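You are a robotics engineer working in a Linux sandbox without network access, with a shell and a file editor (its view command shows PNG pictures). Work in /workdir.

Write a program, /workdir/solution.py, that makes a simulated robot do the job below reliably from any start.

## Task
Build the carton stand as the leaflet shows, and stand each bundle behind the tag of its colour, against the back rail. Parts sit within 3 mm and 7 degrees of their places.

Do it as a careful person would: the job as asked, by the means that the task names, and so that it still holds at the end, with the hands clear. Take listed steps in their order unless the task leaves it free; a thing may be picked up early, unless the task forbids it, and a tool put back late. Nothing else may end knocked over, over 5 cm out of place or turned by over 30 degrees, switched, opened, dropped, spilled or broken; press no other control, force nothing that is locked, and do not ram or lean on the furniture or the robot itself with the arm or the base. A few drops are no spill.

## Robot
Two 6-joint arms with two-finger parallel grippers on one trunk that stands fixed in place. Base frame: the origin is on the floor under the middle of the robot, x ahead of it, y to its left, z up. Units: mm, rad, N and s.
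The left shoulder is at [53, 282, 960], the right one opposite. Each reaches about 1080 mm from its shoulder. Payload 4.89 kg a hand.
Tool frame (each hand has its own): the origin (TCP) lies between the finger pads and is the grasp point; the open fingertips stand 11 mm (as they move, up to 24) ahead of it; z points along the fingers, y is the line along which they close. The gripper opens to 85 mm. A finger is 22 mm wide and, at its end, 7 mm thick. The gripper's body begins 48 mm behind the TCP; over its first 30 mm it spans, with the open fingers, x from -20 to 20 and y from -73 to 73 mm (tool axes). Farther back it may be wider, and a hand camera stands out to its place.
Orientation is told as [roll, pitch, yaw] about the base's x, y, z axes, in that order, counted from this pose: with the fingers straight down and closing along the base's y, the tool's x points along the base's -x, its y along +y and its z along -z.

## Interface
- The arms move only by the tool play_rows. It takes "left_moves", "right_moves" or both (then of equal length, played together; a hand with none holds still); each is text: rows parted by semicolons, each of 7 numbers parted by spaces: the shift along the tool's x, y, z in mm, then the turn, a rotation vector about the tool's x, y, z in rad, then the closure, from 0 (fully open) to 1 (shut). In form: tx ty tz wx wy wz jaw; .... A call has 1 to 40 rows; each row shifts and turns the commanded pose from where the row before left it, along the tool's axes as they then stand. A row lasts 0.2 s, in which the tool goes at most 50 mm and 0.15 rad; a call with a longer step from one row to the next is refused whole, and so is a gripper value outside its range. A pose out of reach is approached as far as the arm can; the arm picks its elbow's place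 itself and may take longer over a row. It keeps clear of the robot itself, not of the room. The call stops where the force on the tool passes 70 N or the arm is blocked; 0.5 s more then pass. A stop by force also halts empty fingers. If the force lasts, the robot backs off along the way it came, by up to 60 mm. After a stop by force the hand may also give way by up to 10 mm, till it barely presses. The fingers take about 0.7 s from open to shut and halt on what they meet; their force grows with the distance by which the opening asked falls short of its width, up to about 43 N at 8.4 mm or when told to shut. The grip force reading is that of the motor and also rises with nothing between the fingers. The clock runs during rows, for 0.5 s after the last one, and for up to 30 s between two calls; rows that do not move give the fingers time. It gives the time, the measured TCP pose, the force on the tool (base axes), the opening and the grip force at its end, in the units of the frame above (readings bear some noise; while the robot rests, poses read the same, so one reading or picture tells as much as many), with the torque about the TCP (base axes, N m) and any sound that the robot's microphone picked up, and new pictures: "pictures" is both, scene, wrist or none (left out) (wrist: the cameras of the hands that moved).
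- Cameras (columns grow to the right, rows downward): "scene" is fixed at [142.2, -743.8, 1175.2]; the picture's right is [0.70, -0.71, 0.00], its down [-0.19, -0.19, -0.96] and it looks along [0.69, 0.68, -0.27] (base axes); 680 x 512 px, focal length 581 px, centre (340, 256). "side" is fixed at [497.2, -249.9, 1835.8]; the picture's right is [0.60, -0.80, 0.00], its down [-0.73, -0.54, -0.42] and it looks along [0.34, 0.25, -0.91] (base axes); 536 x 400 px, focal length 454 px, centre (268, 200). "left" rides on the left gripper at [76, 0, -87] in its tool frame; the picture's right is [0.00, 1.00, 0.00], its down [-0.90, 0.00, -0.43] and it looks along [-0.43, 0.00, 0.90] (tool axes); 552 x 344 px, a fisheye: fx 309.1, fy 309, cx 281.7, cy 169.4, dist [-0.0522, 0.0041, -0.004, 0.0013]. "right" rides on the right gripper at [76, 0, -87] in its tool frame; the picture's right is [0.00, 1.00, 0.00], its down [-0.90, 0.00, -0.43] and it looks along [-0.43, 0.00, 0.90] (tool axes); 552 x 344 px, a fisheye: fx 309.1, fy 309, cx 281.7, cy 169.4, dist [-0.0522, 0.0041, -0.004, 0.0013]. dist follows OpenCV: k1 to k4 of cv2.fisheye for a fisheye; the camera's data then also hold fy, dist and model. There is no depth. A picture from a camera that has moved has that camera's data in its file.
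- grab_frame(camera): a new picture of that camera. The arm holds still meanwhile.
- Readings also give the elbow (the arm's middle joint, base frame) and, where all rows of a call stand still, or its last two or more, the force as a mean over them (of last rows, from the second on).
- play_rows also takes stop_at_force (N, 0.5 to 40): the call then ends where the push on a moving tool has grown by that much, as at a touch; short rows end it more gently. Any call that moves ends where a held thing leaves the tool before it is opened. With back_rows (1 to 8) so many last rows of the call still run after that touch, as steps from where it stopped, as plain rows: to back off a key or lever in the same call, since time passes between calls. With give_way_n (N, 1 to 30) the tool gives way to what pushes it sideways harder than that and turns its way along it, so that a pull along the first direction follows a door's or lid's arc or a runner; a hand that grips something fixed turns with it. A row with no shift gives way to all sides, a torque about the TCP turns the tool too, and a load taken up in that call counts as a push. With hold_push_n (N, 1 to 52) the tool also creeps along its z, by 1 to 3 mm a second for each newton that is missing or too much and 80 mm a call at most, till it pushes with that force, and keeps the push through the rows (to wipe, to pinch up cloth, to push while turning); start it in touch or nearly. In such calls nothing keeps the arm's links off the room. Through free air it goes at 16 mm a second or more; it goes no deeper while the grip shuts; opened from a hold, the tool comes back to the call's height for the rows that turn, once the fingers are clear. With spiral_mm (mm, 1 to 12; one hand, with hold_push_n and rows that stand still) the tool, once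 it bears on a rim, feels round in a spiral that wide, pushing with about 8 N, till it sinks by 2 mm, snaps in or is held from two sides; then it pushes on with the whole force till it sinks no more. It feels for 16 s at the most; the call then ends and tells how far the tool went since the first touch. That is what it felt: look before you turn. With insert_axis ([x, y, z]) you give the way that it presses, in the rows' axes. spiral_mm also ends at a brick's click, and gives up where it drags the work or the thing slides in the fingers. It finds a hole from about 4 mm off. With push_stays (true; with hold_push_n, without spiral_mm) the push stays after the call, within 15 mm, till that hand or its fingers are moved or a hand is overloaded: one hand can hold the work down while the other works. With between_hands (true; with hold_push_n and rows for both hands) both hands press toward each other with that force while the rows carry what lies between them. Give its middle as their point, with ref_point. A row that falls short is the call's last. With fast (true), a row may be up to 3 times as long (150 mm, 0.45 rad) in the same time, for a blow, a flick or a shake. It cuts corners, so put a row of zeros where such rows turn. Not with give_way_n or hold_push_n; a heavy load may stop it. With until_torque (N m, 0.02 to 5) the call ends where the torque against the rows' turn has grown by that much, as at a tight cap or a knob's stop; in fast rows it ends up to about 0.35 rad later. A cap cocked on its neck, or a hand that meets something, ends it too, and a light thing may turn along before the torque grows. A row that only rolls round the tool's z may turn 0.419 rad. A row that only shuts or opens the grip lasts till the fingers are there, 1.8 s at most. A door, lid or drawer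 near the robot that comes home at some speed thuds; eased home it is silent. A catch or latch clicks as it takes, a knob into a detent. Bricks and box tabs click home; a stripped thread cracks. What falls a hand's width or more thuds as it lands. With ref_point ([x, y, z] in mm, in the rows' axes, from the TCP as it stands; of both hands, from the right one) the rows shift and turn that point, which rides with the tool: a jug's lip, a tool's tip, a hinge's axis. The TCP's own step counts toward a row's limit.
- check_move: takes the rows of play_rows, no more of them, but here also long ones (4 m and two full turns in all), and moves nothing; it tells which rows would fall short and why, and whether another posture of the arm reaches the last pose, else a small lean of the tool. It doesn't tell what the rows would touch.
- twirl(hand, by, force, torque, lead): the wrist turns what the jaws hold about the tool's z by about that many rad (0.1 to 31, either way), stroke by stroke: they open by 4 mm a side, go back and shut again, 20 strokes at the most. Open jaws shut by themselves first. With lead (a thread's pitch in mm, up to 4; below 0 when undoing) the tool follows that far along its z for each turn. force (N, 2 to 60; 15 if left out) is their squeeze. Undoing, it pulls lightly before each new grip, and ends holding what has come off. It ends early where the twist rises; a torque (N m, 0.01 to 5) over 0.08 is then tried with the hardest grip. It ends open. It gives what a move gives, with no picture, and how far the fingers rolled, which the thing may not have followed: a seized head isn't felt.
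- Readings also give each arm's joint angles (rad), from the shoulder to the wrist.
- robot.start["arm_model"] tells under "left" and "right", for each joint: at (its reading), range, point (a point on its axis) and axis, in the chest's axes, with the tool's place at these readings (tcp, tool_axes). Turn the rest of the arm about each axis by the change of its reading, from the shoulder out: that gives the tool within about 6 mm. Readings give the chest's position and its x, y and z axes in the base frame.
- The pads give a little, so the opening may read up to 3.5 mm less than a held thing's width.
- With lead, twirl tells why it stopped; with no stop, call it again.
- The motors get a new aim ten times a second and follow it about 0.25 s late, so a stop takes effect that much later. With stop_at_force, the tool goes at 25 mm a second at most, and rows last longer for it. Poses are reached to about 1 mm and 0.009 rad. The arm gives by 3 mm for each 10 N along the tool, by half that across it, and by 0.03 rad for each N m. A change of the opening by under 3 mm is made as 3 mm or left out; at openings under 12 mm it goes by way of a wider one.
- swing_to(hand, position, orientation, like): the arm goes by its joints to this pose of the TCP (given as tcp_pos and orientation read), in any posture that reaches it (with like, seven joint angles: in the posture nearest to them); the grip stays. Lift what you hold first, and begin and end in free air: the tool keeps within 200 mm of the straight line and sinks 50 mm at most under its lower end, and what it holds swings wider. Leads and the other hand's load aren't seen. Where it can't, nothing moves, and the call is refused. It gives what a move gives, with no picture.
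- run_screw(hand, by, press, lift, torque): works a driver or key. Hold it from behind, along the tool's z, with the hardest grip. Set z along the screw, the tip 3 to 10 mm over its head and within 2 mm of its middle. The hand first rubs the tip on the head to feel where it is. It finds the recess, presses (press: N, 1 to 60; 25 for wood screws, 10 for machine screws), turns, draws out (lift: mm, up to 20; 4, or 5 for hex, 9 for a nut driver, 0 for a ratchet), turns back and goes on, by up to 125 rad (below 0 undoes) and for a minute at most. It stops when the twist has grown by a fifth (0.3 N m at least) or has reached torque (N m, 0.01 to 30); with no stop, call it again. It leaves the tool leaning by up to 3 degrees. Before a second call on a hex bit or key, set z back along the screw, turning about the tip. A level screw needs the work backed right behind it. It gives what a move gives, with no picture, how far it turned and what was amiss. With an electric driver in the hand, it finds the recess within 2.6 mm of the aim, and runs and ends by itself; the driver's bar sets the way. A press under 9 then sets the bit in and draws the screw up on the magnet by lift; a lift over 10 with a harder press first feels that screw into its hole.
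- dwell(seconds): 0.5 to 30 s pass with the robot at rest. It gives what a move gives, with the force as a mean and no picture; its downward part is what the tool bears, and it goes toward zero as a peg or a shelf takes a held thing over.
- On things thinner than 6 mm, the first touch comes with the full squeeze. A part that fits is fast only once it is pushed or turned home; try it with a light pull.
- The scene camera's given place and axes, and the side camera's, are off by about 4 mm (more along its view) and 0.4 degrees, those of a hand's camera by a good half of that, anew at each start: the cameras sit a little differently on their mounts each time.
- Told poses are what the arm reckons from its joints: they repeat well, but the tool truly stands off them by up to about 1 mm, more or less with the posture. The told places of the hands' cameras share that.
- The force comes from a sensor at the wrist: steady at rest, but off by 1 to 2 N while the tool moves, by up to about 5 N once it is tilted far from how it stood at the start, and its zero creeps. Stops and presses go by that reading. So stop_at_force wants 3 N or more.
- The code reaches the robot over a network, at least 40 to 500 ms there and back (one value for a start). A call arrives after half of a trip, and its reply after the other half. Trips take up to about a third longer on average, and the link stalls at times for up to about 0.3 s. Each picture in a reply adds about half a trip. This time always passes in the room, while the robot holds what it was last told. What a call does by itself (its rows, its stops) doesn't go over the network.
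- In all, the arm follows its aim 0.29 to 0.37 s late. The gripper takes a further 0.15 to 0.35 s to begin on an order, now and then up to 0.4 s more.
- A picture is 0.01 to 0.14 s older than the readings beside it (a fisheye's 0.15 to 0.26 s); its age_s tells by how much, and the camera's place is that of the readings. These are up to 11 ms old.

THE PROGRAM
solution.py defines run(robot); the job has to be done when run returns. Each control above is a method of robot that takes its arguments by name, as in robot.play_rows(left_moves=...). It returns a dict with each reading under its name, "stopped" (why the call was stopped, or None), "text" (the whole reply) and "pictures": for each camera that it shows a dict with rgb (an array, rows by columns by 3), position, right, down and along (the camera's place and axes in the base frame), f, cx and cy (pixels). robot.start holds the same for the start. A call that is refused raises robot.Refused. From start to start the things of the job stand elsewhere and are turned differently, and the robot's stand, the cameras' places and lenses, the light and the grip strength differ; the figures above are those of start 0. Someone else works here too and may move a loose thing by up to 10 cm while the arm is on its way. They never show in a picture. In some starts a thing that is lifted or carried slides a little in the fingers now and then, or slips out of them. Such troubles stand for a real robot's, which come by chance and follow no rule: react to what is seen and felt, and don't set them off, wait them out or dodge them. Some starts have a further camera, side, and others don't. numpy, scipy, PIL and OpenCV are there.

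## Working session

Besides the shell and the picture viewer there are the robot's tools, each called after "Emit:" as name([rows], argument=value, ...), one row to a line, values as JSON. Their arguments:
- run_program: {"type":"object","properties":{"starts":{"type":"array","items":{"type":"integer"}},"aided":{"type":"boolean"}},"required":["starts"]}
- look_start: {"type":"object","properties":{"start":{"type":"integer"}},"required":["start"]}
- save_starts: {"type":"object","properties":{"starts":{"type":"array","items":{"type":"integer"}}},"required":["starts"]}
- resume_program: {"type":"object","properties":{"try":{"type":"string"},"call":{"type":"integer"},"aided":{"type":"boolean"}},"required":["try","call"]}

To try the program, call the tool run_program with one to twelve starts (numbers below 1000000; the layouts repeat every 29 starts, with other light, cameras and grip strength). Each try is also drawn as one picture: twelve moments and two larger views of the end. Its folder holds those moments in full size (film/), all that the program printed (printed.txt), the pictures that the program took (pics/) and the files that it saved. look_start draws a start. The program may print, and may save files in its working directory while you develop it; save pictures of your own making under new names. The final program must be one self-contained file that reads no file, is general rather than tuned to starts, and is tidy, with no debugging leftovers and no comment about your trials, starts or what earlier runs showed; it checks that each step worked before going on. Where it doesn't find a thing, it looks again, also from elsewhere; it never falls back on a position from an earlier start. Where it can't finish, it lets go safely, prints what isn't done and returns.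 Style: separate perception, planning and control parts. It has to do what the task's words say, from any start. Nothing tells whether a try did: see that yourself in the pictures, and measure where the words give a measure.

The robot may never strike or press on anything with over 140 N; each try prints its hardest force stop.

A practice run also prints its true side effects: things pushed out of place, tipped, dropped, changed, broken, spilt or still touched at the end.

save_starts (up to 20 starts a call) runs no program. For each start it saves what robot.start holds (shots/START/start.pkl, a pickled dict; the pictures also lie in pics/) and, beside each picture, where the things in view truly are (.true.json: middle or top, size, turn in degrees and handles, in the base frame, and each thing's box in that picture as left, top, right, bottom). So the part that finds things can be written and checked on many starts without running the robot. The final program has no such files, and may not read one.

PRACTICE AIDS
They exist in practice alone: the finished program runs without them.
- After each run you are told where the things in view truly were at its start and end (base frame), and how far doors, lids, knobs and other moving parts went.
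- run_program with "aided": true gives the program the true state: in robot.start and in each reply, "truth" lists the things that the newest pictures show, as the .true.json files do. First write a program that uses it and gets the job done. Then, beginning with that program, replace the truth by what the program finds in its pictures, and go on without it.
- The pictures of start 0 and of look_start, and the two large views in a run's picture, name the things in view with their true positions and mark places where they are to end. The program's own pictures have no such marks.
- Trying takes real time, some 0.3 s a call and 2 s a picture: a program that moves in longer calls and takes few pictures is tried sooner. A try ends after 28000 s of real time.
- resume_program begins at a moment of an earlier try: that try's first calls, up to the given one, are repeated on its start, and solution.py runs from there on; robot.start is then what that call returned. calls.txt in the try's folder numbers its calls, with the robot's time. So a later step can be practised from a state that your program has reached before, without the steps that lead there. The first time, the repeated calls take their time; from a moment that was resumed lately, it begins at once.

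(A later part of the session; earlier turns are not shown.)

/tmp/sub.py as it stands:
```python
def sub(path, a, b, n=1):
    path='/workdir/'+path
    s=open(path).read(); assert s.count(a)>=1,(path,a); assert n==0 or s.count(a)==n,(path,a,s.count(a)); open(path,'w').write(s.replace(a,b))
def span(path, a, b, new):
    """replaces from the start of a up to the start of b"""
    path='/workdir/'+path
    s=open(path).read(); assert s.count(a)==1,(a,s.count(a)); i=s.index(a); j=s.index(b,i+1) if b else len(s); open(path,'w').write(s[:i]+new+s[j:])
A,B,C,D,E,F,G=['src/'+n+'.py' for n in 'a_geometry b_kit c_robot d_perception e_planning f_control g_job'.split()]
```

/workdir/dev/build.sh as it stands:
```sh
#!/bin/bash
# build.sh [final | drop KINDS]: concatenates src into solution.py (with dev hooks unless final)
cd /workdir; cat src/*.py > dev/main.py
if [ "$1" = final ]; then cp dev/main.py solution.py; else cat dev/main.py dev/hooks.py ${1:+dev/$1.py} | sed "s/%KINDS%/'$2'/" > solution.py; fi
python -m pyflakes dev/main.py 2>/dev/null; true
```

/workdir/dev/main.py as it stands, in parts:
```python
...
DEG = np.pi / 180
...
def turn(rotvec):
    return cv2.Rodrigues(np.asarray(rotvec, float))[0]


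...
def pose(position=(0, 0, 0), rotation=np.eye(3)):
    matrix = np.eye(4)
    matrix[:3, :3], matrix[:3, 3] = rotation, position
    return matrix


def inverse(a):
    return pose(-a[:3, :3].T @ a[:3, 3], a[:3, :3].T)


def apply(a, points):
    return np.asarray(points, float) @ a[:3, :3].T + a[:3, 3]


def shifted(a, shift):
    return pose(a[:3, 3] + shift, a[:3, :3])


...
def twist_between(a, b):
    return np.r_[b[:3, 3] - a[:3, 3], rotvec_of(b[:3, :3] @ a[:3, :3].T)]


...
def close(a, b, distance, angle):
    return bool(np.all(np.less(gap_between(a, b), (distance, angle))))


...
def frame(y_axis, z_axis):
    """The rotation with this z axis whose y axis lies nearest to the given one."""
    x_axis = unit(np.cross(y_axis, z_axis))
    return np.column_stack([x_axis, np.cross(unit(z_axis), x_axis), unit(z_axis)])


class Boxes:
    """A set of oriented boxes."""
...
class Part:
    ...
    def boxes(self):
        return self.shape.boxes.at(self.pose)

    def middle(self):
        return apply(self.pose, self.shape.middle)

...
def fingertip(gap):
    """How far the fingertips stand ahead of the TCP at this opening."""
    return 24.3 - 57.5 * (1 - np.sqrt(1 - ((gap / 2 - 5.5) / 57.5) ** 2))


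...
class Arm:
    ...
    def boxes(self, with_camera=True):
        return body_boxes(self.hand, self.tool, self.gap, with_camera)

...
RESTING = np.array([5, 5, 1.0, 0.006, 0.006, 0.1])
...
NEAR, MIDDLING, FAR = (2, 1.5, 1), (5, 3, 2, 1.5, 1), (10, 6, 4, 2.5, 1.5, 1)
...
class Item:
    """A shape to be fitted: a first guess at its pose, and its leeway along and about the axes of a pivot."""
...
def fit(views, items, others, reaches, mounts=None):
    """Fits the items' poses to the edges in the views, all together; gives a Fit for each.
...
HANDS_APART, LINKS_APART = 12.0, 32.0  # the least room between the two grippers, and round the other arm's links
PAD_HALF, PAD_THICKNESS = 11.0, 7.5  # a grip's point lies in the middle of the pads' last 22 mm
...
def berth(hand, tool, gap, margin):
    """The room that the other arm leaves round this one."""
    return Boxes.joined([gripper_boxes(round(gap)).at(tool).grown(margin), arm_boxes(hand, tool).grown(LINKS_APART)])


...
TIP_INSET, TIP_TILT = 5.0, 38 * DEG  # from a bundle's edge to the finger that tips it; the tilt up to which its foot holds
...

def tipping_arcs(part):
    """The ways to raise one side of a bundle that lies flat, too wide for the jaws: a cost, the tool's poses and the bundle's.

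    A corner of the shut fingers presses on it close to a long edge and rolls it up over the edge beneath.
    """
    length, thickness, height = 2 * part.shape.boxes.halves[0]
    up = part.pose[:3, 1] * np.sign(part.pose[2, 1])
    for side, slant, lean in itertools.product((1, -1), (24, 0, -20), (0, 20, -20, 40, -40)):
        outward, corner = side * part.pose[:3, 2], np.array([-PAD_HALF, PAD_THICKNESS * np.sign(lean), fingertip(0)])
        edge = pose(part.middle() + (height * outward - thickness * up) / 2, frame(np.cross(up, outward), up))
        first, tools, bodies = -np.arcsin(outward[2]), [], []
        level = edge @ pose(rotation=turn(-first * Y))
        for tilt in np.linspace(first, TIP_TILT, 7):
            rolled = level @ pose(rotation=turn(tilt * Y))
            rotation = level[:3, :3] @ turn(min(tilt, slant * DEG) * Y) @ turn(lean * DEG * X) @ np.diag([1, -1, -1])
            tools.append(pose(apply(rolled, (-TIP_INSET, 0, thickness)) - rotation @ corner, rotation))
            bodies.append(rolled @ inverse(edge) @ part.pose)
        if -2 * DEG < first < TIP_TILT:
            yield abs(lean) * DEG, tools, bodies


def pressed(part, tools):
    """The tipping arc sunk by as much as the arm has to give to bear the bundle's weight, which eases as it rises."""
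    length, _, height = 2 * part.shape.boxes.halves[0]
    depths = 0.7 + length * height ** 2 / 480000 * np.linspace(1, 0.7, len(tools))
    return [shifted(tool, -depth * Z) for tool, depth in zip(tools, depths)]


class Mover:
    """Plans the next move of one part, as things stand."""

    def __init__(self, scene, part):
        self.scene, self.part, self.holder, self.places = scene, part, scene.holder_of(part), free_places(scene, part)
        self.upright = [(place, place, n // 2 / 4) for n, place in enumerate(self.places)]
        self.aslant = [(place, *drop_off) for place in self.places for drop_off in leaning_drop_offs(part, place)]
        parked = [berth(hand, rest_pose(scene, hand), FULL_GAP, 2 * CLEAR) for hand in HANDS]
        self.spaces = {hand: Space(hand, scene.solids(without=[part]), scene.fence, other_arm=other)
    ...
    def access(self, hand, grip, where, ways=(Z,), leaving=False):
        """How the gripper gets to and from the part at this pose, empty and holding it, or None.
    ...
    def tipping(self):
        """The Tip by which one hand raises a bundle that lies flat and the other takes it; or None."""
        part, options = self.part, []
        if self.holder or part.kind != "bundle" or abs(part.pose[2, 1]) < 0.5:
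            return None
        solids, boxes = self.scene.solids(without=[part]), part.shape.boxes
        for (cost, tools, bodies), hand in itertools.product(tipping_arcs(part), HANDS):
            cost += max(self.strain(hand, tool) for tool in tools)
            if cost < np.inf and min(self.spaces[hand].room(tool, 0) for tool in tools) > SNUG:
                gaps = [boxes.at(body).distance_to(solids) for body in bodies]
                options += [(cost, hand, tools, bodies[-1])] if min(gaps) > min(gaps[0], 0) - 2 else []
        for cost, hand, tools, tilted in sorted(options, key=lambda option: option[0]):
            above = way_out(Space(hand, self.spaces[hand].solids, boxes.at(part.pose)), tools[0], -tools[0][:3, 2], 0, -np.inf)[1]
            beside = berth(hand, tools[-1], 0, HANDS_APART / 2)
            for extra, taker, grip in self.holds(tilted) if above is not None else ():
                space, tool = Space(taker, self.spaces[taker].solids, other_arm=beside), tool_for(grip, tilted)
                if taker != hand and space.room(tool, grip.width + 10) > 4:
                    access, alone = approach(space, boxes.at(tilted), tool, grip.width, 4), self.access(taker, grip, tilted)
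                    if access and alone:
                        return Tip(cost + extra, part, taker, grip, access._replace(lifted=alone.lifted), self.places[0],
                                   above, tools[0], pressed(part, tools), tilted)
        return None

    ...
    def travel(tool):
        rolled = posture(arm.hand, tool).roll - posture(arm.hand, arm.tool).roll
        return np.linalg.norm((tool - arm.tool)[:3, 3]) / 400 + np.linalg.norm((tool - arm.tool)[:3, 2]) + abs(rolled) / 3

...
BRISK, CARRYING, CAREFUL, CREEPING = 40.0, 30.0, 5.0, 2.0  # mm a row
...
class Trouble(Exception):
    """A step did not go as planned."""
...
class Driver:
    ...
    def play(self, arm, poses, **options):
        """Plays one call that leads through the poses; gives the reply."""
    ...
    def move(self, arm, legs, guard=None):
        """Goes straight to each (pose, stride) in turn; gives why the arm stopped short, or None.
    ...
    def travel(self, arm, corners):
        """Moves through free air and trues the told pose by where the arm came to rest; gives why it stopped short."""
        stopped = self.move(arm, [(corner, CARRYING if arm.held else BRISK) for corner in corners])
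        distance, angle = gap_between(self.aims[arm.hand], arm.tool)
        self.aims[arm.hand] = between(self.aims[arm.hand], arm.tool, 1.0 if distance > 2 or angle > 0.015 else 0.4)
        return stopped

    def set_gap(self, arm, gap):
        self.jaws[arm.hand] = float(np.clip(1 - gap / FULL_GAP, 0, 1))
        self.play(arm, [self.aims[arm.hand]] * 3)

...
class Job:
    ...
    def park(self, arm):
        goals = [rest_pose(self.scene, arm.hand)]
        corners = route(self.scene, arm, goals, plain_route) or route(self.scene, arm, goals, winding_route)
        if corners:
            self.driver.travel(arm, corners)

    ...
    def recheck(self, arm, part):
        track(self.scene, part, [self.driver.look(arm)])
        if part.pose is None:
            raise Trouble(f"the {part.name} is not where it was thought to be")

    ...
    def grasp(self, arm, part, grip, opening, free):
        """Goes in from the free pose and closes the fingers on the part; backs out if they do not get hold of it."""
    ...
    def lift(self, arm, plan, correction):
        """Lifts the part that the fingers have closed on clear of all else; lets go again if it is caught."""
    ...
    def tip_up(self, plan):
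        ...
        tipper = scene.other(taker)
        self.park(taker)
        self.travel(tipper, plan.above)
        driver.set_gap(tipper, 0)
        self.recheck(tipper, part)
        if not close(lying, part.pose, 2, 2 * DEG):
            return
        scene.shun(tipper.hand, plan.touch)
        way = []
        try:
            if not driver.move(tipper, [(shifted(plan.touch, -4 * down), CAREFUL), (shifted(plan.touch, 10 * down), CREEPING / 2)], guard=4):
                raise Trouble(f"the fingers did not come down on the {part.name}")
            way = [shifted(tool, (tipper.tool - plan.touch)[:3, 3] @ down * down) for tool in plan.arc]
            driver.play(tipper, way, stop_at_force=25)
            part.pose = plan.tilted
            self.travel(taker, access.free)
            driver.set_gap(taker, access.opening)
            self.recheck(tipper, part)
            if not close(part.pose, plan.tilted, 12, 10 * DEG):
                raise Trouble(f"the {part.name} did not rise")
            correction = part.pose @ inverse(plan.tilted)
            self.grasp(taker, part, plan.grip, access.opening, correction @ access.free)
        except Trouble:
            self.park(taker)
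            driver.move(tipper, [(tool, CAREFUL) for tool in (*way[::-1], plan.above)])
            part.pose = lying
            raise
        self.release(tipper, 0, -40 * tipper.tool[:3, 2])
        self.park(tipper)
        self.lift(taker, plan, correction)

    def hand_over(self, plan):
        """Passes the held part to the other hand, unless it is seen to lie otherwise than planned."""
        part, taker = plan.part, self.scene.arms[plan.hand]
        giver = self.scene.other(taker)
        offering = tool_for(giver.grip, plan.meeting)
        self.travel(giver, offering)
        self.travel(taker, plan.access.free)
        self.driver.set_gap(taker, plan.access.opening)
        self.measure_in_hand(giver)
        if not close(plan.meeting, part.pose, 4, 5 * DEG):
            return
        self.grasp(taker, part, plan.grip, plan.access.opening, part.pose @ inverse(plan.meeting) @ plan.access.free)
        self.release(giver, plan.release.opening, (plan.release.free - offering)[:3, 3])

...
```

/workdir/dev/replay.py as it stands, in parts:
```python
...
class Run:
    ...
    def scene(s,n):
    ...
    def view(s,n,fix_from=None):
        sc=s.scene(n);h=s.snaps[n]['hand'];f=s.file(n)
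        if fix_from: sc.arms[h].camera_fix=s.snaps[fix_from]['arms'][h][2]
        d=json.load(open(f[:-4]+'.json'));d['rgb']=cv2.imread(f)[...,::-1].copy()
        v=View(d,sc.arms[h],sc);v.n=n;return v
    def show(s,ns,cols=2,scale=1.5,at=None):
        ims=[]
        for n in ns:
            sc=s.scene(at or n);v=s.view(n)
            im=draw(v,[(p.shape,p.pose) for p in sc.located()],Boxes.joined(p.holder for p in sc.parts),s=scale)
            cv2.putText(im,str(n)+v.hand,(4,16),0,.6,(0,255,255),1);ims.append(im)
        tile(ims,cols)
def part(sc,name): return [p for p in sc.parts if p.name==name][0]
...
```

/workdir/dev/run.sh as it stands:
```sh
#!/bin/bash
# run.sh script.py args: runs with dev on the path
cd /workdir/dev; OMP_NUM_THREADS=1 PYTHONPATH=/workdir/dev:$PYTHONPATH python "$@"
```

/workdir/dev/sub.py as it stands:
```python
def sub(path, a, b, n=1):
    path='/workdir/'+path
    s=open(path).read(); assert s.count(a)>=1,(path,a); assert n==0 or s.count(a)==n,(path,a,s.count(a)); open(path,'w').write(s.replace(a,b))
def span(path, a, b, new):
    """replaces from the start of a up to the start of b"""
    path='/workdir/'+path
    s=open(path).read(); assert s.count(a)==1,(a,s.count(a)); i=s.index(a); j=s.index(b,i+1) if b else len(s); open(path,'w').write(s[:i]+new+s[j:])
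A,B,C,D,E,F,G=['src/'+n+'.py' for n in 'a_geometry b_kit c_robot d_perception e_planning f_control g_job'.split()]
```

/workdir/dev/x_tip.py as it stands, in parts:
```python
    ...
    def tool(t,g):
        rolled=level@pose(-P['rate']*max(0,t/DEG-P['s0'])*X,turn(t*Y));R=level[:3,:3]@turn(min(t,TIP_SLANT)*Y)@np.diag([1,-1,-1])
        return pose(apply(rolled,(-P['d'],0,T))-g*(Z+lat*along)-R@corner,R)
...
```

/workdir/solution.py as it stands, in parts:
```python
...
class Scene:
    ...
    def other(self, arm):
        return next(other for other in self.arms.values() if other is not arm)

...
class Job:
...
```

View /workdir/dev/a.png

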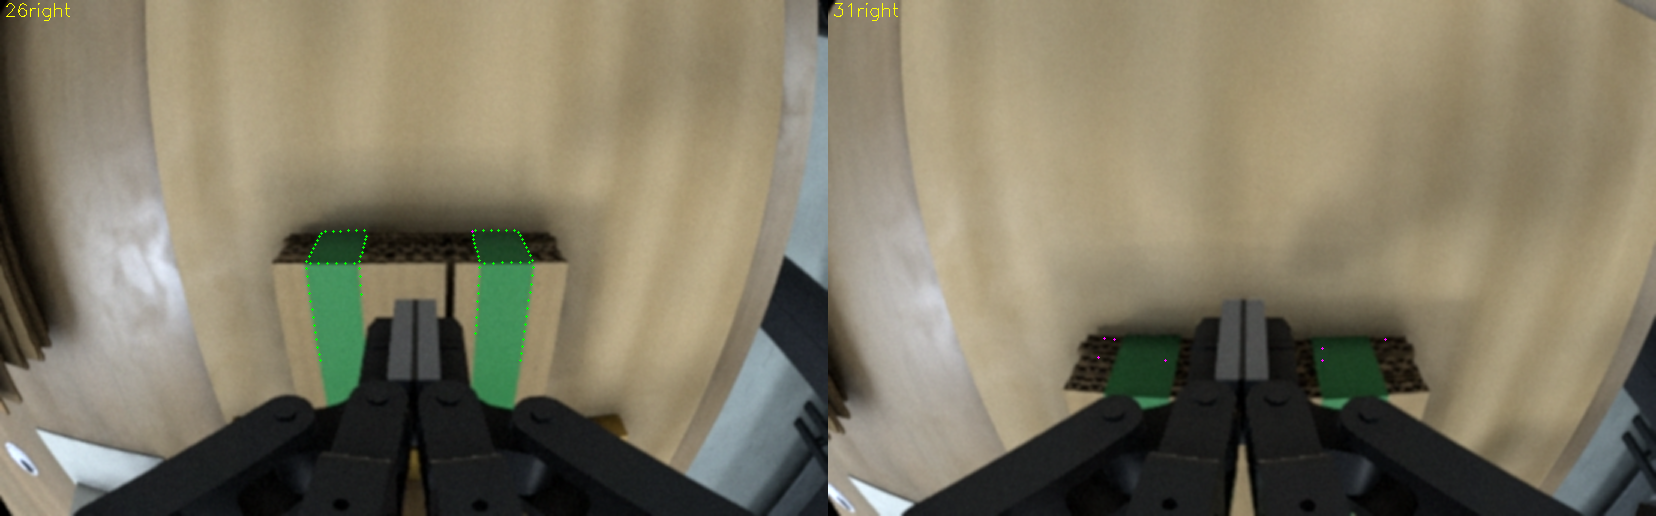

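```bash
cd /workdir/dev; ./run.sh - <<'EOF'
from replay import *
r=Run('035_start21');sc=r.scene(26);p=part(sc,'green bundle');v=r.view(31)
print(p.middle())
best=[]
for dy in range(-30,11,5):
    f=fit([v],[Item(p.shape,shifted(p.pose,dy*Y),RESTING)],Boxes(),FAR)[0]
    print(dy,apply(f.pose,p.shape.middle).round(1),(twist_between(p.pose,f.pose)[3:]/DEG).round(1),round(f.support,2),f.count)
t=r.scene(31).arms['right'].tool;print(apply(t,np.array([[-11,0,24.3],[11,0,24.3]])))
for k in (50,): q=part(r.scene(52),'green bundle');print(q.middle(),q.pose.round(2))
EOF
```

```text
[ 808.54 -281.28  775.23]
-30 [ 808.4 -285.7  775.8] [-0.   0.  -0.3] 0.88 26
-25 [ 808.4 -285.6  775.7] [-0.   0.  -0.3] 0.88 24
-20 [ 808.4 -285.5  775.7] [-0.   0.  -0.3] 0.9 21
-15 [ 808.4 -285.4  775.7] [-0.   0.  -0.3] 0.9 21
-10 [ 808.4 -285.2  775.6] [-0.   0.  -0.3] 0.9 21
-5 [ 808.4 -285.1  775.6] [-0.   0.  -0.3] 0.91 22
0 [ 808.3 -284.8  775.5] [-0.   0.  -0.3] 0.91 22
5 [ 808.3 -284.7  775.5] [-0.   0.  -0.3] 0.91 22
10 [ 808.5 -271.3  775.2] [0. 0. 0.] 0.0 0
[[ 809.42 -348.38  784.56]
 [ 809.88 -370.38  784.45]]
[ 831.72 -277.03  775.23] [[  -0.99   -0.     -0.13  838.  ]
 [   0.13    0.     -0.99 -227.43]
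 [   0.     -1.     -0.    775.23]
 [   0.      0.      0.      1.  ]]
```

```bash
cd /workdir; cat > /tmp/p.py <<'EOF'
from sub import *
span(E,'def tipping_arcs','class Mover:','''def tipping_arcs(part):
    """The ways to raise one side of a bundle that lies flat, too wide for the jaws: a cost, the tool's poses and the bundle's.

    A corner of the shut fingers presses on it close to a long edge and rolls it up over the edge beneath.
    """
    _, thickness, height = 2 * part.shape.boxes.halves[0]
    up = part.pose[:3, 1] * np.sign(part.pose[2, 1])
    for side, slant, lean in itertools.product((1, -1), (24, 0, -20), (0, 20, -20, 40, -40)):
        outward, corner = side * part.pose[:3, 2], np.array([-PAD_HALF, PAD_THICKNESS * np.sign(lean), fingertip(0)])
        edge = pose(part.middle() + (height * outward - thickness * up) / 2, frame(np.cross(up, outward), up))
        first, tools, bodies = -np.arcsin(outward[2]), [], []
        level = edge @ pose(rotation=turn(-first * Y))
        for tilt in np.linspace(first, TIP_TILT, 7):
            rolled = level @ pose(rotation=turn(tilt * Y))
            rotation = level[:3, :3] @ turn(min(tilt, slant * DEG) * Y) @ turn(lean * DEG * X) @ np.diag([1, -1, -1])
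            tools.append(pose(apply(rolled, (-TIP_INSET, 0, thickness)) - rotation @ corner, rotation))
            bodies.append(rolled @ inverse(edge) @ part.pose)
        if -2 * DEG < first < TIP_TILT:
            yield abs(lean) * DEG, tools, bodies


def pressed(part, tools, bodies):
    """A tipping arc sunk by as much as the arm has to give: hard at first, gently once the bundle's foot might slip out."""
    length, _, height = 2 * part.shape.boxes.halves[0]
    weight = length * height ** 2 / 480000
    tilts = [np.arccos(min(1, abs(body[2, 1]))) for body in bodies]
    depths = np.interp(tilts, (12 * DEG, 30 * DEG, TIP_TILT), (4.2 + weight, 0.8 + 0.8 * weight, 0.8 + 0.7 * weight))
    return [shifted(tool, -depth * Z) for tool, depth in zip(tools, depths)]


''')
sub(E,'options += [(cost, hand, tools, bodies[-1])] if','options += [(cost, hand, tools, bodies)] if')
sub(E,'''        for cost, hand, tools, tilted in sorted(options, key=lambda option: option[0]):
''','''        for cost, hand, tools, bodies in sorted(options, key=lambda option: option[0]):
''')
sub(E,'''            beside = berth(hand, tools[-1], 0, HANDS_APART / 2)
''','''            beside, tilted = berth(hand, tools[-1], 0, HANDS_APART / 2), bodies[-1]
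''')
sub(E,'pressed(part, tools), tilted','pressed(part, tools, bodies), tilted')
span(G,'''        way = []
        try:''','    def hand_over','''        try:
            if not driver.move(tipper, [(shifted(plan.touch, -4 * down), CAREFUL), (shifted(plan.touch, 10 * down), CREEPING / 2)], guard=4):
                raise Trouble(f"the fingers did not come down on the {part.name}")
            arc = [shifted(tool, (tipper.tool - plan.touch)[:3, 3] @ down * down) for tool in plan.arc]
            driver.play(tipper, arc[:1] * 4 + arc, stop_at_force=40)
            part.pose = plan.tilted
            self.travel(taker, access.free)
            driver.set_gap(taker, access.opening)
            self.recheck(tipper, part)
            if not close(part.pose, plan.tilted, 12, 10 * DEG):
                raise Trouble(f"the {part.name} did not rise")
            correction = part.pose @ inverse(plan.tilted)
            self.grasp(taker, part, plan.grip, access.opening, correction @ access.free)
        except Trouble:
            self.park(taker)
            part.pose = lying
            raise
        finally:
            driver.move(tipper, [(shifted(tipper.tool, -8 * tipper.tool[:3, 2]), CREEPING / 2),
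                                 (shifted(tipper.tool, -45 * tipper.tool[:3, 2]), CAREFUL)])
        self.park(tipper)
        self.lift(taker, plan, correction)

''')
EOF
cd dev; ./run.sh /tmp/p.py && ./build.sh && LOSE='green bundle' ./run.sh mkresume.py 018_start21 421
```

```text
(no output)
```

Emit:
resume_program(try="018_start21", call=420, aided=false)

```text
start 21: the program ran to its end; ended at 1172 s after 124 calls; force stops 0; side effects: none; picture: runs/036_start21/film.png
truly, at the start (base frame, mm): stand base middle [801.0, -80.0, 778.0], turned -89.0 degrees; wire hoop middle [816.0, 280.0, 805.0], turned -89.0 degrees; wire hoop middle [816.0, 235.0, 805.0], turned -89.0 degrees; wire hoop middle [817.0, 190.0, 805.0], turned -89.0 degrees; wire hoop middle [818.0, 145.0, 805.0], turned -89.0 degrees; wire hoop middle [818.0, 100.0, 805.0], turned -89.0 degrees; back rail middle [633.0, -6.0, 772.0], turned 88.0 degrees; green size tag middle [688.0, 155.0, 787.0], turned -89.0 degrees; green-banded bundle middle [795.0, -321.0, 808.0], turned -89.0 degrees; blue size tag middle [686.0, 283.0, 787.0], turned -89.0 degrees; blue-banded bundle middle [797.0, -453.0, 813.0], turned -89.0 degrees; orange size tag middle [689.0, 91.0, 787.0], turned -89.0 degrees; orange-banded bundle middle [794.0, -255.0, 819.0], turned -89.0 degrees; red size tag middle [687.0, 219.0, 787.0], turned -89.0 degrees; red-banded bundle middle [796.0, -387.0, 826.0], turned -89.0 degrees; tag holder middle [687.0, 187.0, 767.0], turned -89.0 degrees
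truly, at the end (base frame, mm): stand base middle [801.0, -80.0, 778.0], turned -89.0 degrees; wire hoop middle [825.0, 26.0, 803.0], turned -89.0 degrees; wire hoop middle [826.0, -29.0, 803.0], turned -89.0 degrees; back rail middle [914.0, -78.0, 794.0], turned -89.0 degrees; green size tag middle [694.0, -3.0, 785.0], turned -89.0 degrees; green-banded bundle middle [828.0, -299.0, 775.0], turned -166.0 degrees; blue size tag middle [696.0, -56.0, 785.0], turned -89.0 degrees; blue-banded bundle middle [832.0, -54.0, 835.0], turned -89.0 degrees; orange size tag middle [695.0, -107.0, 785.0], turned -89.0 degrees; orange-banded bundle middle [823.0, -106.0, 841.0], turned -89.0 degrees; red size tag middle [697.0, -160.0, 785.0], turned -89.0 degrees; red-banded bundle middle [813.0, -159.0, 848.0], turned -89.0 degrees; tag holder middle [688.0, 187.0, 767.0], turned -89.0 degrees
truly, parts that move: flat cup carton first short base flap turns from 90 (shut) to 0 (open) degrees: 0.1 at the start, 0.1 to 0.1 on the way, 0.1 at the end; flat cup carton second long base flap turns from 90 (shut) to 0 (open) degrees: 0 at the start, 0 to 0 on the way, 0 at the end; flat sock carton second long base flap turns from 90 (shut) to 0 (open) degrees: -0 at the start, -0 to -0 on the way, -0 at the end
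[ 22] TIP  green bundle taker left cost 6.8 touch [ 809. -337.  809.] z [ 0.  0. -1.] site [50.  0. 24.] taker z [ 0.77 -0.5  -0.4 ] room 6.7 cpu 1.1
Looking again: the fingers did not get hold of the green bundle.
[ 50] NONE cpu 3.8
Looking again: no hand gets the green bundle to its place.
[ 62] NONE cpu 3.7
Looking again: no hand gets the green bundle to its place.
[ 74] NONE cpu 4.2
Looking again: no hand gets the green bundle to its place.
[ 86] NONE cpu 4.3
Looking again: no hand gets the green bundle to its place.
[ 98] NONE cpu 4.4
Looking again: no hand gets the green bundle to its place.
[110] NONE cpu 4.3
Looking again: no hand gets the green bundle to its place.
[122] NONE cpu 4.3
Looking again: no hand gets the green bundle to its place.
Not done: green bundle.
[124] END cpu 64 clock 1172
```

```bash
cd /workdir; grep -A16 "TIP " runs/036_start21/log.txt | cut -c1-200; cd dev; ./run.sh - <<'EOF'
from replay import *
r=Run('036_start21');ks=sorted(r.snaps)
r.show([k for k in ks if 22<k<43],2,1.5)
q=part(r.scene(52),'green bundle');print(q.middle(),q.pose.round(2))
EOF
```

```text
[ 22   955s] TIP  green bundle taker left cost 6.8 touch [ 809. -337.  809.] z [ 0.  0. -1.] site [50.  0. 24.] taker z [ 0.77 -0.5  -0.4 ] room 6.7 cpu 1.1
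[ 23   965s]    play left 21  at [ 440.5  419.7 1039. ] err [ 0.5  -0.3   0.77 -0.11  0.11 -0.17] F [ 0.4 -1.   0.5] gap 23.9 0.0  
[ 24   967s]    play right 6  at [ 810.  -337.4  866.8] err [ 0.75 -0.08  0.53 -0.11 -0.35  0.03] F [0.7 0.3 0.6] gap 39.7 0.1  
[ 25   968s]    play right 3  at [ 810.  -337.4  866.9] err [ 0.45 -0.05  0.42 -0.07 -0.21  0.02] F [0.5 0.4 0.3] gap 0.0 19.0  
[ 26   968s]    fit bundle green [26] sup 1.00 n 94 moved [ 0.05 -0.03  0.21  0.   -0.01  0.04] to [ 807.85 -231.36  775.44]
[ 27   973s]    play right 25 {'stop_at_force': 4} at [ 809.7 -337.5  816. ] err [ 0.45 -0.18  9.73 -0.11 -0.35  0.03] F [-1.1  0.2  1.6] gap 0.0 19.9 stopped in row 18 (right hand): the force on the 
[ 28   976s]    play right 11 {'stop_at_force': 40} at [ 809.3 -359.4  809.2] err [-0.25 -0.09 -0.05 -0.01  0.4   0.03] F [ 0.1 -0.7  1.6] gap 0.0 19.5  
[ 29   981s]    play left 22  at [ 709.  -252.3  843.4] err [-1.97 -0.55  0.39 -0.1  -0.09 -0.17] F [ 1.   0.3 -0.6] gap 23.9 0.0  
[ 30   983s]    play left 3  at [ 709.  -252.2  843.5] err [ 0.    0.1   0.1  -0.11 -0.03 -0.05] F [ 0.8  0.4 -0.7] gap 52.1 0.0  
[ 31   983s]    fit bundle green [31] sup 0.81 n 21 moved [ 4.42 -1.93 -1.99  9.68 -3.02 -5.26] to [ 812.66 -264.92  831.2 ]
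[ 32   986s]    play left 13 {'stop_at_force': 6} at [ 750.  -277.2  823.9] err [ 0.38 -0.65  0.68 -0.21 -0.11 -0.22] F [ 0.2 -0.2  0. ] gap 52.1 0.1  
[ 33   988s]    play left 3  at [ 750.  -277.2  823.6] err [ 0.38 -0.65  0.38  0.23  0.15 -0.24] F [ 0.4  0.4 -0.5] gap 28.8 0.0  
[ 34   990s]    play left 3  at [ 750.  -277.1  823.6] err [ 0.38 -0.55  0.38  0.23  0.15 -0.24] F [ 0.4  0.5 -0.5] gap 52.1 0.0  
[ 35   992s]    play left 8  at [ 711.2 -252.5  843.6] err [ 0.23 -0.75  0.59  0.27  0.19 -0.15] F [ 1.1  0.1 -1.3] gap 52.1 0.0  
[ 35   992s] TROUBLE the fingers did not get hold of the green bundle
[ 36   997s]    play left 22  at [ 440.7  419.5 1039.7] err [ 0.7  -0.5   1.47 -0.23  0.11  0.  ] F [ 0.4 -1.2 -0.1] gap 52.1 0.1  
[ 37  1001s]    play right 17  at [ 809.2 -359.4  853. ] err [-0.41 -0.   -0.8  -0.    0.   -0.  ] F [ 0.7  0.9 -0.2] gap 0.0 19.4  
[ 827.93 -299.    775.23] [[  -0.99   -0.     -0.12  833.73]
 [   0.12   -0.     -0.99 -249.34]
 [   0.     -1.      0.    775.23]
 [   0.      0.      0.      1.  ]]
```

View /workdir/dev/a.png

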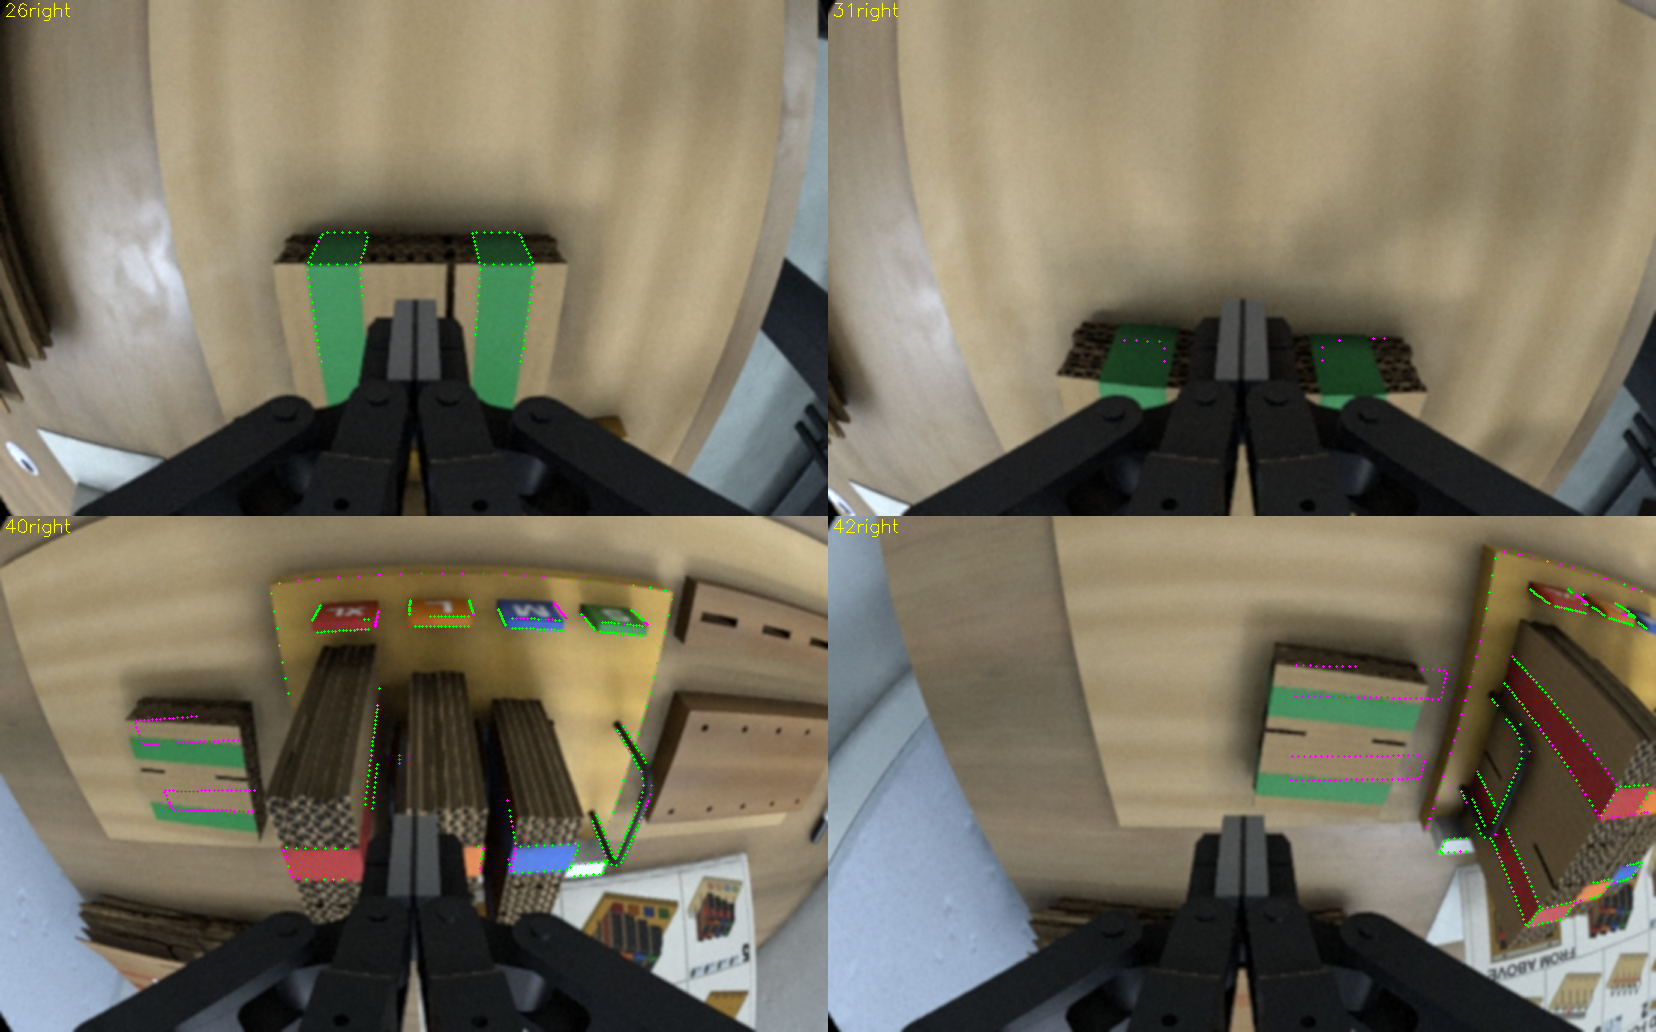

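```bash
cd /workdir/dev; cat > x_tip2.py <<'EOF'

def _tr(r,part): return [(q['centre'],q['yaw']) for q in r.get('truth',[]) if part.shape.tint+'-' in q['name']]
def _xtip(self,plan):
    scene,driver,part=self.scene,self.driver,plan.part;arm=scene.other(scene.arms[plan.hand]);down=plan.touch[:3,2]
    self.travel(arm,plan.above);driver.set_gap(arm,0)
    driver.move(arm,[(shifted(plan.touch,-6*down),CAREFUL)]);F0=arm.force
    driver.move(arm,[(shifted(plan.touch,10*down),1)],guard=4)
    arc=[shifted(t,(arm.tool-plan.touch)[:3,3]@down*down) for t in plan.arc]
    for t in arc:
        r=driver.play(arm,[t,t],pictures='wrist',stop_at_force=40)
        print(arm.tool[:3,3],'err',(arm.tool-t)[:3,3],'F',arm.force-F0,*_tr(r,part))
    raise SystemExit
Job.tip_up=_xtip
EOF
./build.sh && LOSE='green bundle' ./run.sh mkresume.py 018_start21 421; cat x_tip2.py >> ../solution.py
```

```text
(no output)
```

Emit:
resume_program(try="018_start21", call=420, aided=true)

```text
start 21: the program ran to its end; ended at 977 s after 33 calls; force stops 0; side effects: fs flats green is still touched; picture: runs/037_start21/film.png
truly, at the start (base frame, mm): stand base middle [801.0, -80.0, 778.0], turned -89.0 degrees; wire hoop middle [816.0, 280.0, 805.0], turned -89.0 degrees; wire hoop middle [816.0, 235.0, 805.0], turned -89.0 degrees; wire hoop middle [817.0, 190.0, 805.0], turned -89.0 degrees; wire hoop middle [818.0, 145.0, 805.0], turned -89.0 degrees; wire hoop middle [818.0, 100.0, 805.0], turned -89.0 degrees; back rail middle [633.0, -6.0, 772.0], turned 88.0 degrees; green size tag middle [688.0, 155.0, 787.0], turned -89.0 degrees; green-banded bundle middle [795.0, -321.0, 808.0], turned -89.0 degrees; blue size tag middle [686.0, 283.0, 787.0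], turned -89.0 degrees; blue-banded bundle middle [797.0, -453.0, 813.0], turned -89.0 degrees; orange size tag middle [689.0, 91.0, 787.0], turned -89.0 degrees; orange-banded bundle middle [794.0, -255.0, 819.0], turned -89.0 degrees; red size tag middle [687.0, 219.0, 787.0], turned -89.0 degrees; red-banded bundle middle [796.0, -387.0, 826.0], turned -89.0 degrees; tag holder middle [687.0, 187.0, 767.0], turned -89.0 degrees
truly, at the end (base frame, mm): stand base middle [801.0, -80.0, 778.0], turned -89.0 degrees; wire hoop middle [825.0, 26.0, 803.0], turned -89.0 degrees; wire hoop middle [826.0, -29.0, 803.0], turned -89.0 degrees; wire hoop middle [827.0, -79.0, 803.0], turned -89.0 degrees; back rail middle [914.0, -78.0, 794.0], turned -89.0 degrees; green size tag middle [694.0, -3.0, 785.0], turned -89.0 degrees; green-banded bundle middle [809.0, -304.0, 803.0], turned 91.0 degrees; blue size tag middle [696.0, -56.0, 785.0], turned -89.0 degrees; blue-banded bundle middle [832.0, -54.0, 835.0], turned -89.0 degrees; orange size tag middle [695.0, -107.0, 785.0], turned -89.0 degrees; orange-banded bundle middle [823.0, -106.0, 841.0], turned -89.0 degrees; red size tag middle [697.0, -160.0, 785.0], turned -89.0 degrees; red-banded bundle middle [813.0, -159.0, 848.0], turned -89.0 degrees; stand board middle [771.0, -80.0, 754.0], turned -89.0 degrees; flat cup carton second long base flap middle [1114.0, -356.0, 783.0], turned to 0.0 degrees (shut 90.0, open 0.0); flat sock carton second long base flap middle [1115.0, -361.0, 777.0], turned to -0.0 degrees (shut 90.0, open 0.0)
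truly, parts that move: flat cup carton first short base flap turns from 90 (shut) to 0 (open) degrees: 0.1 at the start, 0.1 to 0.1 on the way, 0.1 at the end; flat cup carton second long base flap turns from 90 (shut) to 0 (open) degrees: 0 at the start, 0 to 0 on the way, 0 at the end; flat sock carton second long base flap turns from 90 (shut) to 0 (open) degrees: -0 at the start, -0 to -0 on the way, -0 at the end
[ 22] TIP  green bundle taker left cost 6.8 touch [ 809. -337.  809.] z [-0. -0. -1.] site [50.  0. 24.] taker z [ 0.77 -0.5  -0.4 ] room 7.0 cpu 1.1
[ 809.2 -336.5  815.3] err [0.06 0.73 6.2 ] F [-1.   1.5 13.3] ([808.0, -281.0, 775.0], 169.0)
[ 809.5 -340.   815.6] err [0.3  1.02 6.16] F [-1.1  2.  12.3] ([808.0, -283.0, 780.0], 91.0)
[ 809.5 -344.6  815.8] err [0.25 0.21 6.29] F [-2.3  0.3 13.4] ([808.0, -287.0, 786.0], 91.0)
[ 809.7 -349.5  815.3] err [ 0.4  -0.93  4.9 ] F [-0.6 -1.4 11.2] ([809.0, -291.0, 792.0], 91.0)
[ 809.7 -352.7  814.8] err [ 0.34 -0.44  3.93] F [-0.3 -1.7  8.6] ([809.0, -295.0, 796.0], 91.0)
[ 809.7 -357.2  813.1] err [ 0.29 -1.37  2.47] F [-0.2 -1.9  5.3] ([809.0, -300.0, 801.0], 91.0)
[ 809.9 -360.2  811.5] err [ 0.45 -0.98  2.35] F [ 1.6 -2.1  4. ] ([809.0, -304.0, 803.0], 91.0)
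[ 33] END cpu 10 clock 976
```

```bash
cd /workdir; cat > /tmp/p.py <<'EOF'
from sub import *
span(G,'''            arc = [shifted(tool, (tipper.tool''','''            part.pose = plan.tilted''','''            higher = (tipper.tool - plan.touch)[:3, 3] @ down * down
            for tool in plan.arc:
                driver.play(tipper, [shifted(tool, higher)] * 2, stop_at_force=40)
''')
EOF
cd dev; ./run.sh /tmp/p.py && ./build.sh && LOSE='green bundle' ./run.sh mkresume.py 018_start21 421
```

```text
(no output)
```

Emit:
resume_program(try="018_start21", call=420, aided=false)

```text
start 21: the program ran to its end; ended at 1242 s after 160 calls; force stops 0; side effects: none; picture: runs/038_start21/film.png
truly, at the start (base frame, mm): stand base middle [801.0, -80.0, 778.0], turned -89.0 degrees; wire hoop middle [816.0, 280.0, 805.0], turned -89.0 degrees; wire hoop middle [816.0, 235.0, 805.0], turned -89.0 degrees; wire hoop middle [817.0, 190.0, 805.0], turned -89.0 degrees; wire hoop middle [818.0, 145.0, 805.0], turned -89.0 degrees; wire hoop middle [818.0, 100.0, 805.0], turned -89.0 degrees; back rail middle [633.0, -6.0, 772.0], turned 88.0 degrees; green size tag middle [688.0, 155.0, 787.0], turned -89.0 degrees; green-banded bundle middle [795.0, -321.0, 808.0], turned -89.0 degrees; blue size tag middle [686.0, 283.0, 787.0], turned -89.0 degrees; blue-banded bundle middle [797.0, -453.0, 813.0], turned -89.0 degrees; orange size tag middle [689.0, 91.0, 787.0], turned -89.0 degrees; orange-banded bundle middle [794.0, -255.0, 819.0], turned -89.0 degrees; red size tag middle [687.0, 219.0, 787.0], turned -89.0 degrees; red-banded bundle middle [796.0, -387.0, 826.0], turned -89.0 degrees; tag holder middle [687.0, 187.0, 767.0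], turned -89.0 degrees
truly, at the end (base frame, mm): stand base middle [802.0, -80.0, 778.0], turned -89.0 degrees; wire hoop middle [825.0, 26.0, 803.0], turned -89.0 degrees; wire hoop middle [826.0, -29.0, 803.0], turned -89.0 degrees; back rail middle [914.0, -78.0, 794.0], turned -89.0 degrees; green size tag middle [694.0, -3.0, 785.0], turned -89.0 degrees; green-banded bundle middle [849.0, -302.0, 775.0], turned -167.0 degrees; blue size tag middle [696.0, -56.0, 785.0], turned -89.0 degrees; blue-banded bundle middle [832.0, -54.0, 835.0], turned -89.0 degrees; orange size tag middle [696.0, -107.0, 785.0], turned -89.0 degrees; orange-banded bundle middle [823.0, -106.0, 841.0], turned -89.0 degrees; red size tag middle [697.0, -160.0, 785.0], turned -89.0 degrees; red-banded bundle middle [814.0, -159.0, 848.0], turned -89.0 degrees; tag holder middle [689.0, 187.0, 767.0], turned -89.0 degrees
truly, parts that move: flat cup carton first short base flap turns from 90 (shut) to 0 (open) degrees: 0.1 at the start, 0.1 to 0.1 on the way, 0.1 at the end; flat cup carton second long base flap turns from 90 (shut) to 0 (open) degrees: 0 at the start, 0 to 0 on the way, 0 at the end; flat sock carton second long base flap turns from 90 (shut) to 0 (open) degrees: -0 at the start, -0 to -0 on the way, -0 at the end; flat sock carton first short base flap turns from 90 (shut) to 0 (open) degrees: 0 at the start, 0 to 0 on the way, 0 at the end
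[ 22] TIP  green bundle taker left cost 6.8 touch [ 809. -337.  809.] z [-0. -0. -1.] site [50.  0. 24.] taker z [ 0.77 -0.5  -0.4 ] room 7.0 cpu 1.0
Looking again: the fingers did not get hold of the green bundle.
[ 64] TIP  green bundle taker left cost 8.3 touch [ 831. -353.  809.] z [-0. -0. -1.] site [56.  0. 24.] taker z [ 0.77 -0.5  -0.4 ] room 4.7 cpu 1.1
Looking again: the fingers did not get hold of the green bundle.
[ 98] NONE cpu 3.9
Looking again: no hand gets the green bundle to its place.
[110] NONE cpu 3.7
Looking again: no hand gets the green bundle to its place.
[122] NONE cpu 3.8
Looking again: no hand gets the green bundle to its place.
[134] NONE cpu 3.9
Looking again: no hand gets the green bundle to its place.
[146] NONE cpu 3.6
Looking again: no hand gets the green bundle to its place.
[158] NONE cpu 3.5
Looking again: no hand gets the green bundle to its place.
Not done: green bundle.
[160] END cpu 64 clock 1242
```

```bash
cd /workdir; grep -A20 "TIP " runs/038_start21/log.txt | cut -c1-170; cd dev; ./run.sh - <<'EOF'
from replay import *
r=Run('038_start21');ks=sorted(r.snaps)
r.show([k for k in ks if 22<k<43 or 65<k<84],2,1.5)
EOF
```

```text
[ 22   954s] TIP  green bundle taker left cost 6.8 touch [ 809. -337.  809.] z [-0. -0. -1.] site [50.  0. 24.] taker z [ 0.77 -0.5  -0.4 ] room 7.0 cpu 1.0
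[ 23   964s]    play left 21  at [ 439.2  419.8 1038.4] err [-0.8  -0.2   0.17  0.06 -0.11 -0.11] F [ 0.7 -1.5 -0.5] gap 23.9 0.1  
[ 24   966s]    play right 6  at [ 808.8 -337.3  866.2] err [-0.32 -0.04 -0.07  0.   -0.11 -0.1 ] F [0.3 0.1 0.6] gap 39.7 0.1  
[ 25   967s]    play right 3  at [ 808.8 -337.3  866.3] err [-0.19 -0.03  0.06  0.   -0.07 -0.06] F [0.4 0.1 0.4] gap 0.0 19.0  
[ 26   967s]    fit bundle green [26] sup 1.00 n 93 moved [ 0.16  0.05  0.21  0.02 -0.01  0.01] to [ 807.8  -231.22  775.44]
[ 27   972s]    play right 25 {'stop_at_force': 4} at [ 809.5 -337.4  815.8] err [ 0.38 -0.14  9.53  0.   -0.11  0.02] F [-0.6  0.   1.2] gap 0.0 19.1 stopped in row 19 (
[ 28   973s]    play right 2 {'stop_at_force': 40} at [ 809.5 -337.4  815.3] err [ 0.38 -0.14  6.3   0.12 -0.17  0.02] F [-3.8 -0.5 13.6] gap 0.0 14.5  
[ 29   974s]    play right 2 {'stop_at_force': 40} at [ 809.5 -340.   815.5] err [ 0.33  1.04  6.16  0.4  -0.17  0.02] F [-3.8  2.5 12.4] gap 0.0 14.3  
[ 30   975s]    play right 2 {'stop_at_force': 40} at [ 809.5 -345.1  815.8] err [ 0.28 -0.27  6.39  0.29 -0.11  0.13] F [-2.1  0.3 13.7] gap 0.0 14.0  
[ 31   976s]    play right 2 {'stop_at_force': 40} at [ 809.6 -348.6  815.1] err [ 0.33 -0.    4.8   0.11  0.    0.13] F [-2.4 -0.7 10.5] gap 0.0 14.3  
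[ 32   977s]    play right 2 {'stop_at_force': 40} at [ 809.7 -352.8  814.5] err [ 0.38 -0.51  3.73  0.11  0.12  0.13] F [-2.6 -2.1  8.6] gap 0.0 14.8  
[ 33   978s]    play right 2 {'stop_at_force': 40} at [ 809.8 -356.1  813.3] err [ 0.43 -0.25  2.77  0.   -0.    0.13] F [-0.3 -1.9  5. ] gap 0.0 14.0  
[ 34   979s]    play right 2 {'stop_at_force': 40} at [ 810.2 -359.8  810.2] err [ 0.78 -0.55  1.15 -0.    0.11  0.02] F [ 0.7 -1.   2.6] gap 0.0 14.0  
[ 35   984s]    play left 22  at [ 708.6 -252.5  841.8] err [-2.21 -0.78 -1.21 -0.02 -0.09  0.02] F [0.9 0.  0.3] gap 23.9 0.1  
[ 36   986s]    play left 3  at [ 708.7 -252.4  841.9] err [ 0.1   0.1   0.1  -0.04 -0.04  0.03] F [1.2 0.3 0.3] gap 52.1 0.0  
[ 37   986s]    fit bundle green [37] sup 0.81 n 21 moved [ 0.69 -0.72 -1.9  11.16 -0.46 -0.54] to [ 808.77 -263.65  831.29]
[ 38   990s]    play left 13 {'stop_at_force': 6} at [ 750.3 -276.8  823.9] err [ 0.83 -0.29  0.68 -0.06 -0.13  0.05] F [ 0.3  0.2 -0.2] gap 52.1 0.1  
[ 39   992s]    play left 3  at [ 750.1 -276.8  823.2] err [ 0.63 -0.29 -0.02 -0.06 -0.13  0.05] F [0.2 0.4 0. ] gap 28.8 0.1  
[ 40   993s]    play left 3  at [ 749.9 -276.8  823.5] err [ 0.43 -0.29  0.28 -0.06 -0.13  0.05] F [0.7 0.4 0.7] gap 51.7 0.1  
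[ 41   996s]    play left 8  at [ 711.5 -251.7  843.4] err [ 0.69  0.02  0.39 -0.06 -0.13  0.05] F [ 0.9  0.3 -0.8] gap 52.1 0.1  
[ 41   996s] TROUBLE the fingers did not get hold of the green bundle
--
[ 64  1041s] TIP  green bundle taker left cost 8.3 touch [ 831. -353.  809.] z [-0. -0. -1.] site [56.  0. 24.] taker z [ 0.77 -0.5  -0.4 ] room 4.7 cpu 1.1
[ 65  1052s]    play left 21  at [ 441.4  420.7 1038.2] err [ 1.4   0.7  -0.03 -0.17  0.12 -0.29] F [ 0.5 -1.3  0. ] gap 52.1 0.1  
[ 66  1053s]    play right 6  at [ 831.6 -352.8  866.4] err [ 0.2   0.17  0.13 -0.06 -0.23  0.08] F [0.9 0.5 0.5] gap 0.0 19.2  
[ 67  1055s]    play right 3  at [ 831.6 -352.8  866.7] err [ 0.12  0.1   0.38  0.02 -0.14  0.05] F [0.7 0.7 0.6] gap 0.0 19.2  
[ 68  1055s]    fit bundle green [68] sup 1.00 n 93 moved [ 0.36  0.17  0.21  0.   -0.    0.14] to [ 831.15 -246.79  775.44]
[ 69  1059s]    play right 25 {'stop_at_force': 4} at [ 831.7 -352.7  815.9] err [ 0.3   0.27  9.63  0.   -0.23  0.08] F [0.4 0.3 0.1] gap 0.0 19.4 stopped in row 19 (rig
[ 70  1060s]    play right 2 {'stop_at_force': 40} at [ 831.9 -352.8  815.2] err [0.5  0.17 6.1  0.17 0.17 0.08] F [-0.4  0.9 12.8] gap 0.0 13.6  
[ 71  1061s]    play right 2 {'stop_at_force': 40} at [ 831.8 -356.3  815.5] err [0.38 0.45 6.06 0.4  0.29 0.09] F [-1.6  1.7 12.6] gap 0.0 14.2  
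[ 72  1062s]    play right 2 {'stop_at_force': 40} at [ 832.1 -360.5  815.7] err [0.66 0.04 6.19 0.29 0.17 0.14] F [-1.2  0.3 13.7] gap 0.0 14.1  
[ 73  1064s]    play right 2 {'stop_at_force': 40} at [ 832.1 -365.   815. ] err [ 0.64 -0.69  4.6   0.23  0.29  0.14] F [-1.  -0.9  9.8] gap 0.0 14.2  
[ 74  1065s]    play right 2 {'stop_at_force': 40} at [ 832.2 -369.   814.1] err [ 0.71 -1.    3.23  0.11  0.29  0.08] F [-1.3 -2.   8.1] gap 0.0 14.3  
[ 75  1066s]    play right 2 {'stop_at_force': 40} at [ 832.1 -372.6  813.1] err [ 0.59 -1.04  2.47 -0.    0.29 -0.03] F [ 0.8 -1.4  5.2] gap 0.0 14.6  
[ 76  1067s]    play right 2 {'stop_at_force': 40} at [ 831.7 -375.6  809.6] err [ 0.17 -0.64  0.45 -0.    0.4  -0.03] F [ 0.8 -1.   2.7] gap 0.0 14.5  
[ 77  1071s]    play right 17  at [ 440.8 -419.4 1040.6] err [ 0.8   0.6   2.37  0.    0.29 -0.29] F [ 0.2  0.5 -0.6] gap 0.0 19.1  ['heard: thud']
[ 78  1078s]    play left 28  at [ 725.5 -268.1  843.8] err [-2.3  -1.44  0.79 -0.03  0.06 -0.32] F [ 0.6  0.4 -0.4] gap 52.1 0.0  
[ 79  1079s]    play left 3  at [ 725.5 -268.1  843.9] err [ 0.   0.   0.1  0.  -0.  -0. ] F [ 0.9 -0.2 -0.5] gap 52.1 0.1  
[ 81  1083s]    play left 13 {'stop_at_force': 6} at [ 766.1 -291.8  823.5] err [-0.15 -0.03  0.28  0.01  0.02  0.2 ] F [ 0.6  0.7 -0.1] gap 52.1 0.1  ['the left forearm 
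[ 82  1084s]    play left 3  at [ 766.  -291.9  823.8] err [-0.25 -0.13  0.58 -0.07  0.03  0.17] F [ 0.2  0.6 -0.2] gap 28.8 0.0  ['the left forearm leant on something, u
[ 83  1086s]    play left 3  at [ 765.7 -291.8  824. ] err [-0.55 -0.03  0.78 -0.07  0.03  0.17] F [0.6 0.5 0. ] gap 52.1 0.1  ['the left forearm leant on something, up t
[ 84  1088s]    play left 8  at [ 727.6 -266.4  842.7] err [-0.2   0.26 -0.31 -0.07  0.03  0.17] F [ 1.   0.4 -0.5] gap 52.1 0.1  ['the left forearm leant on something, u
[ 84  1088s] TROUBLE the fingers did not get hold of the green bundle
```

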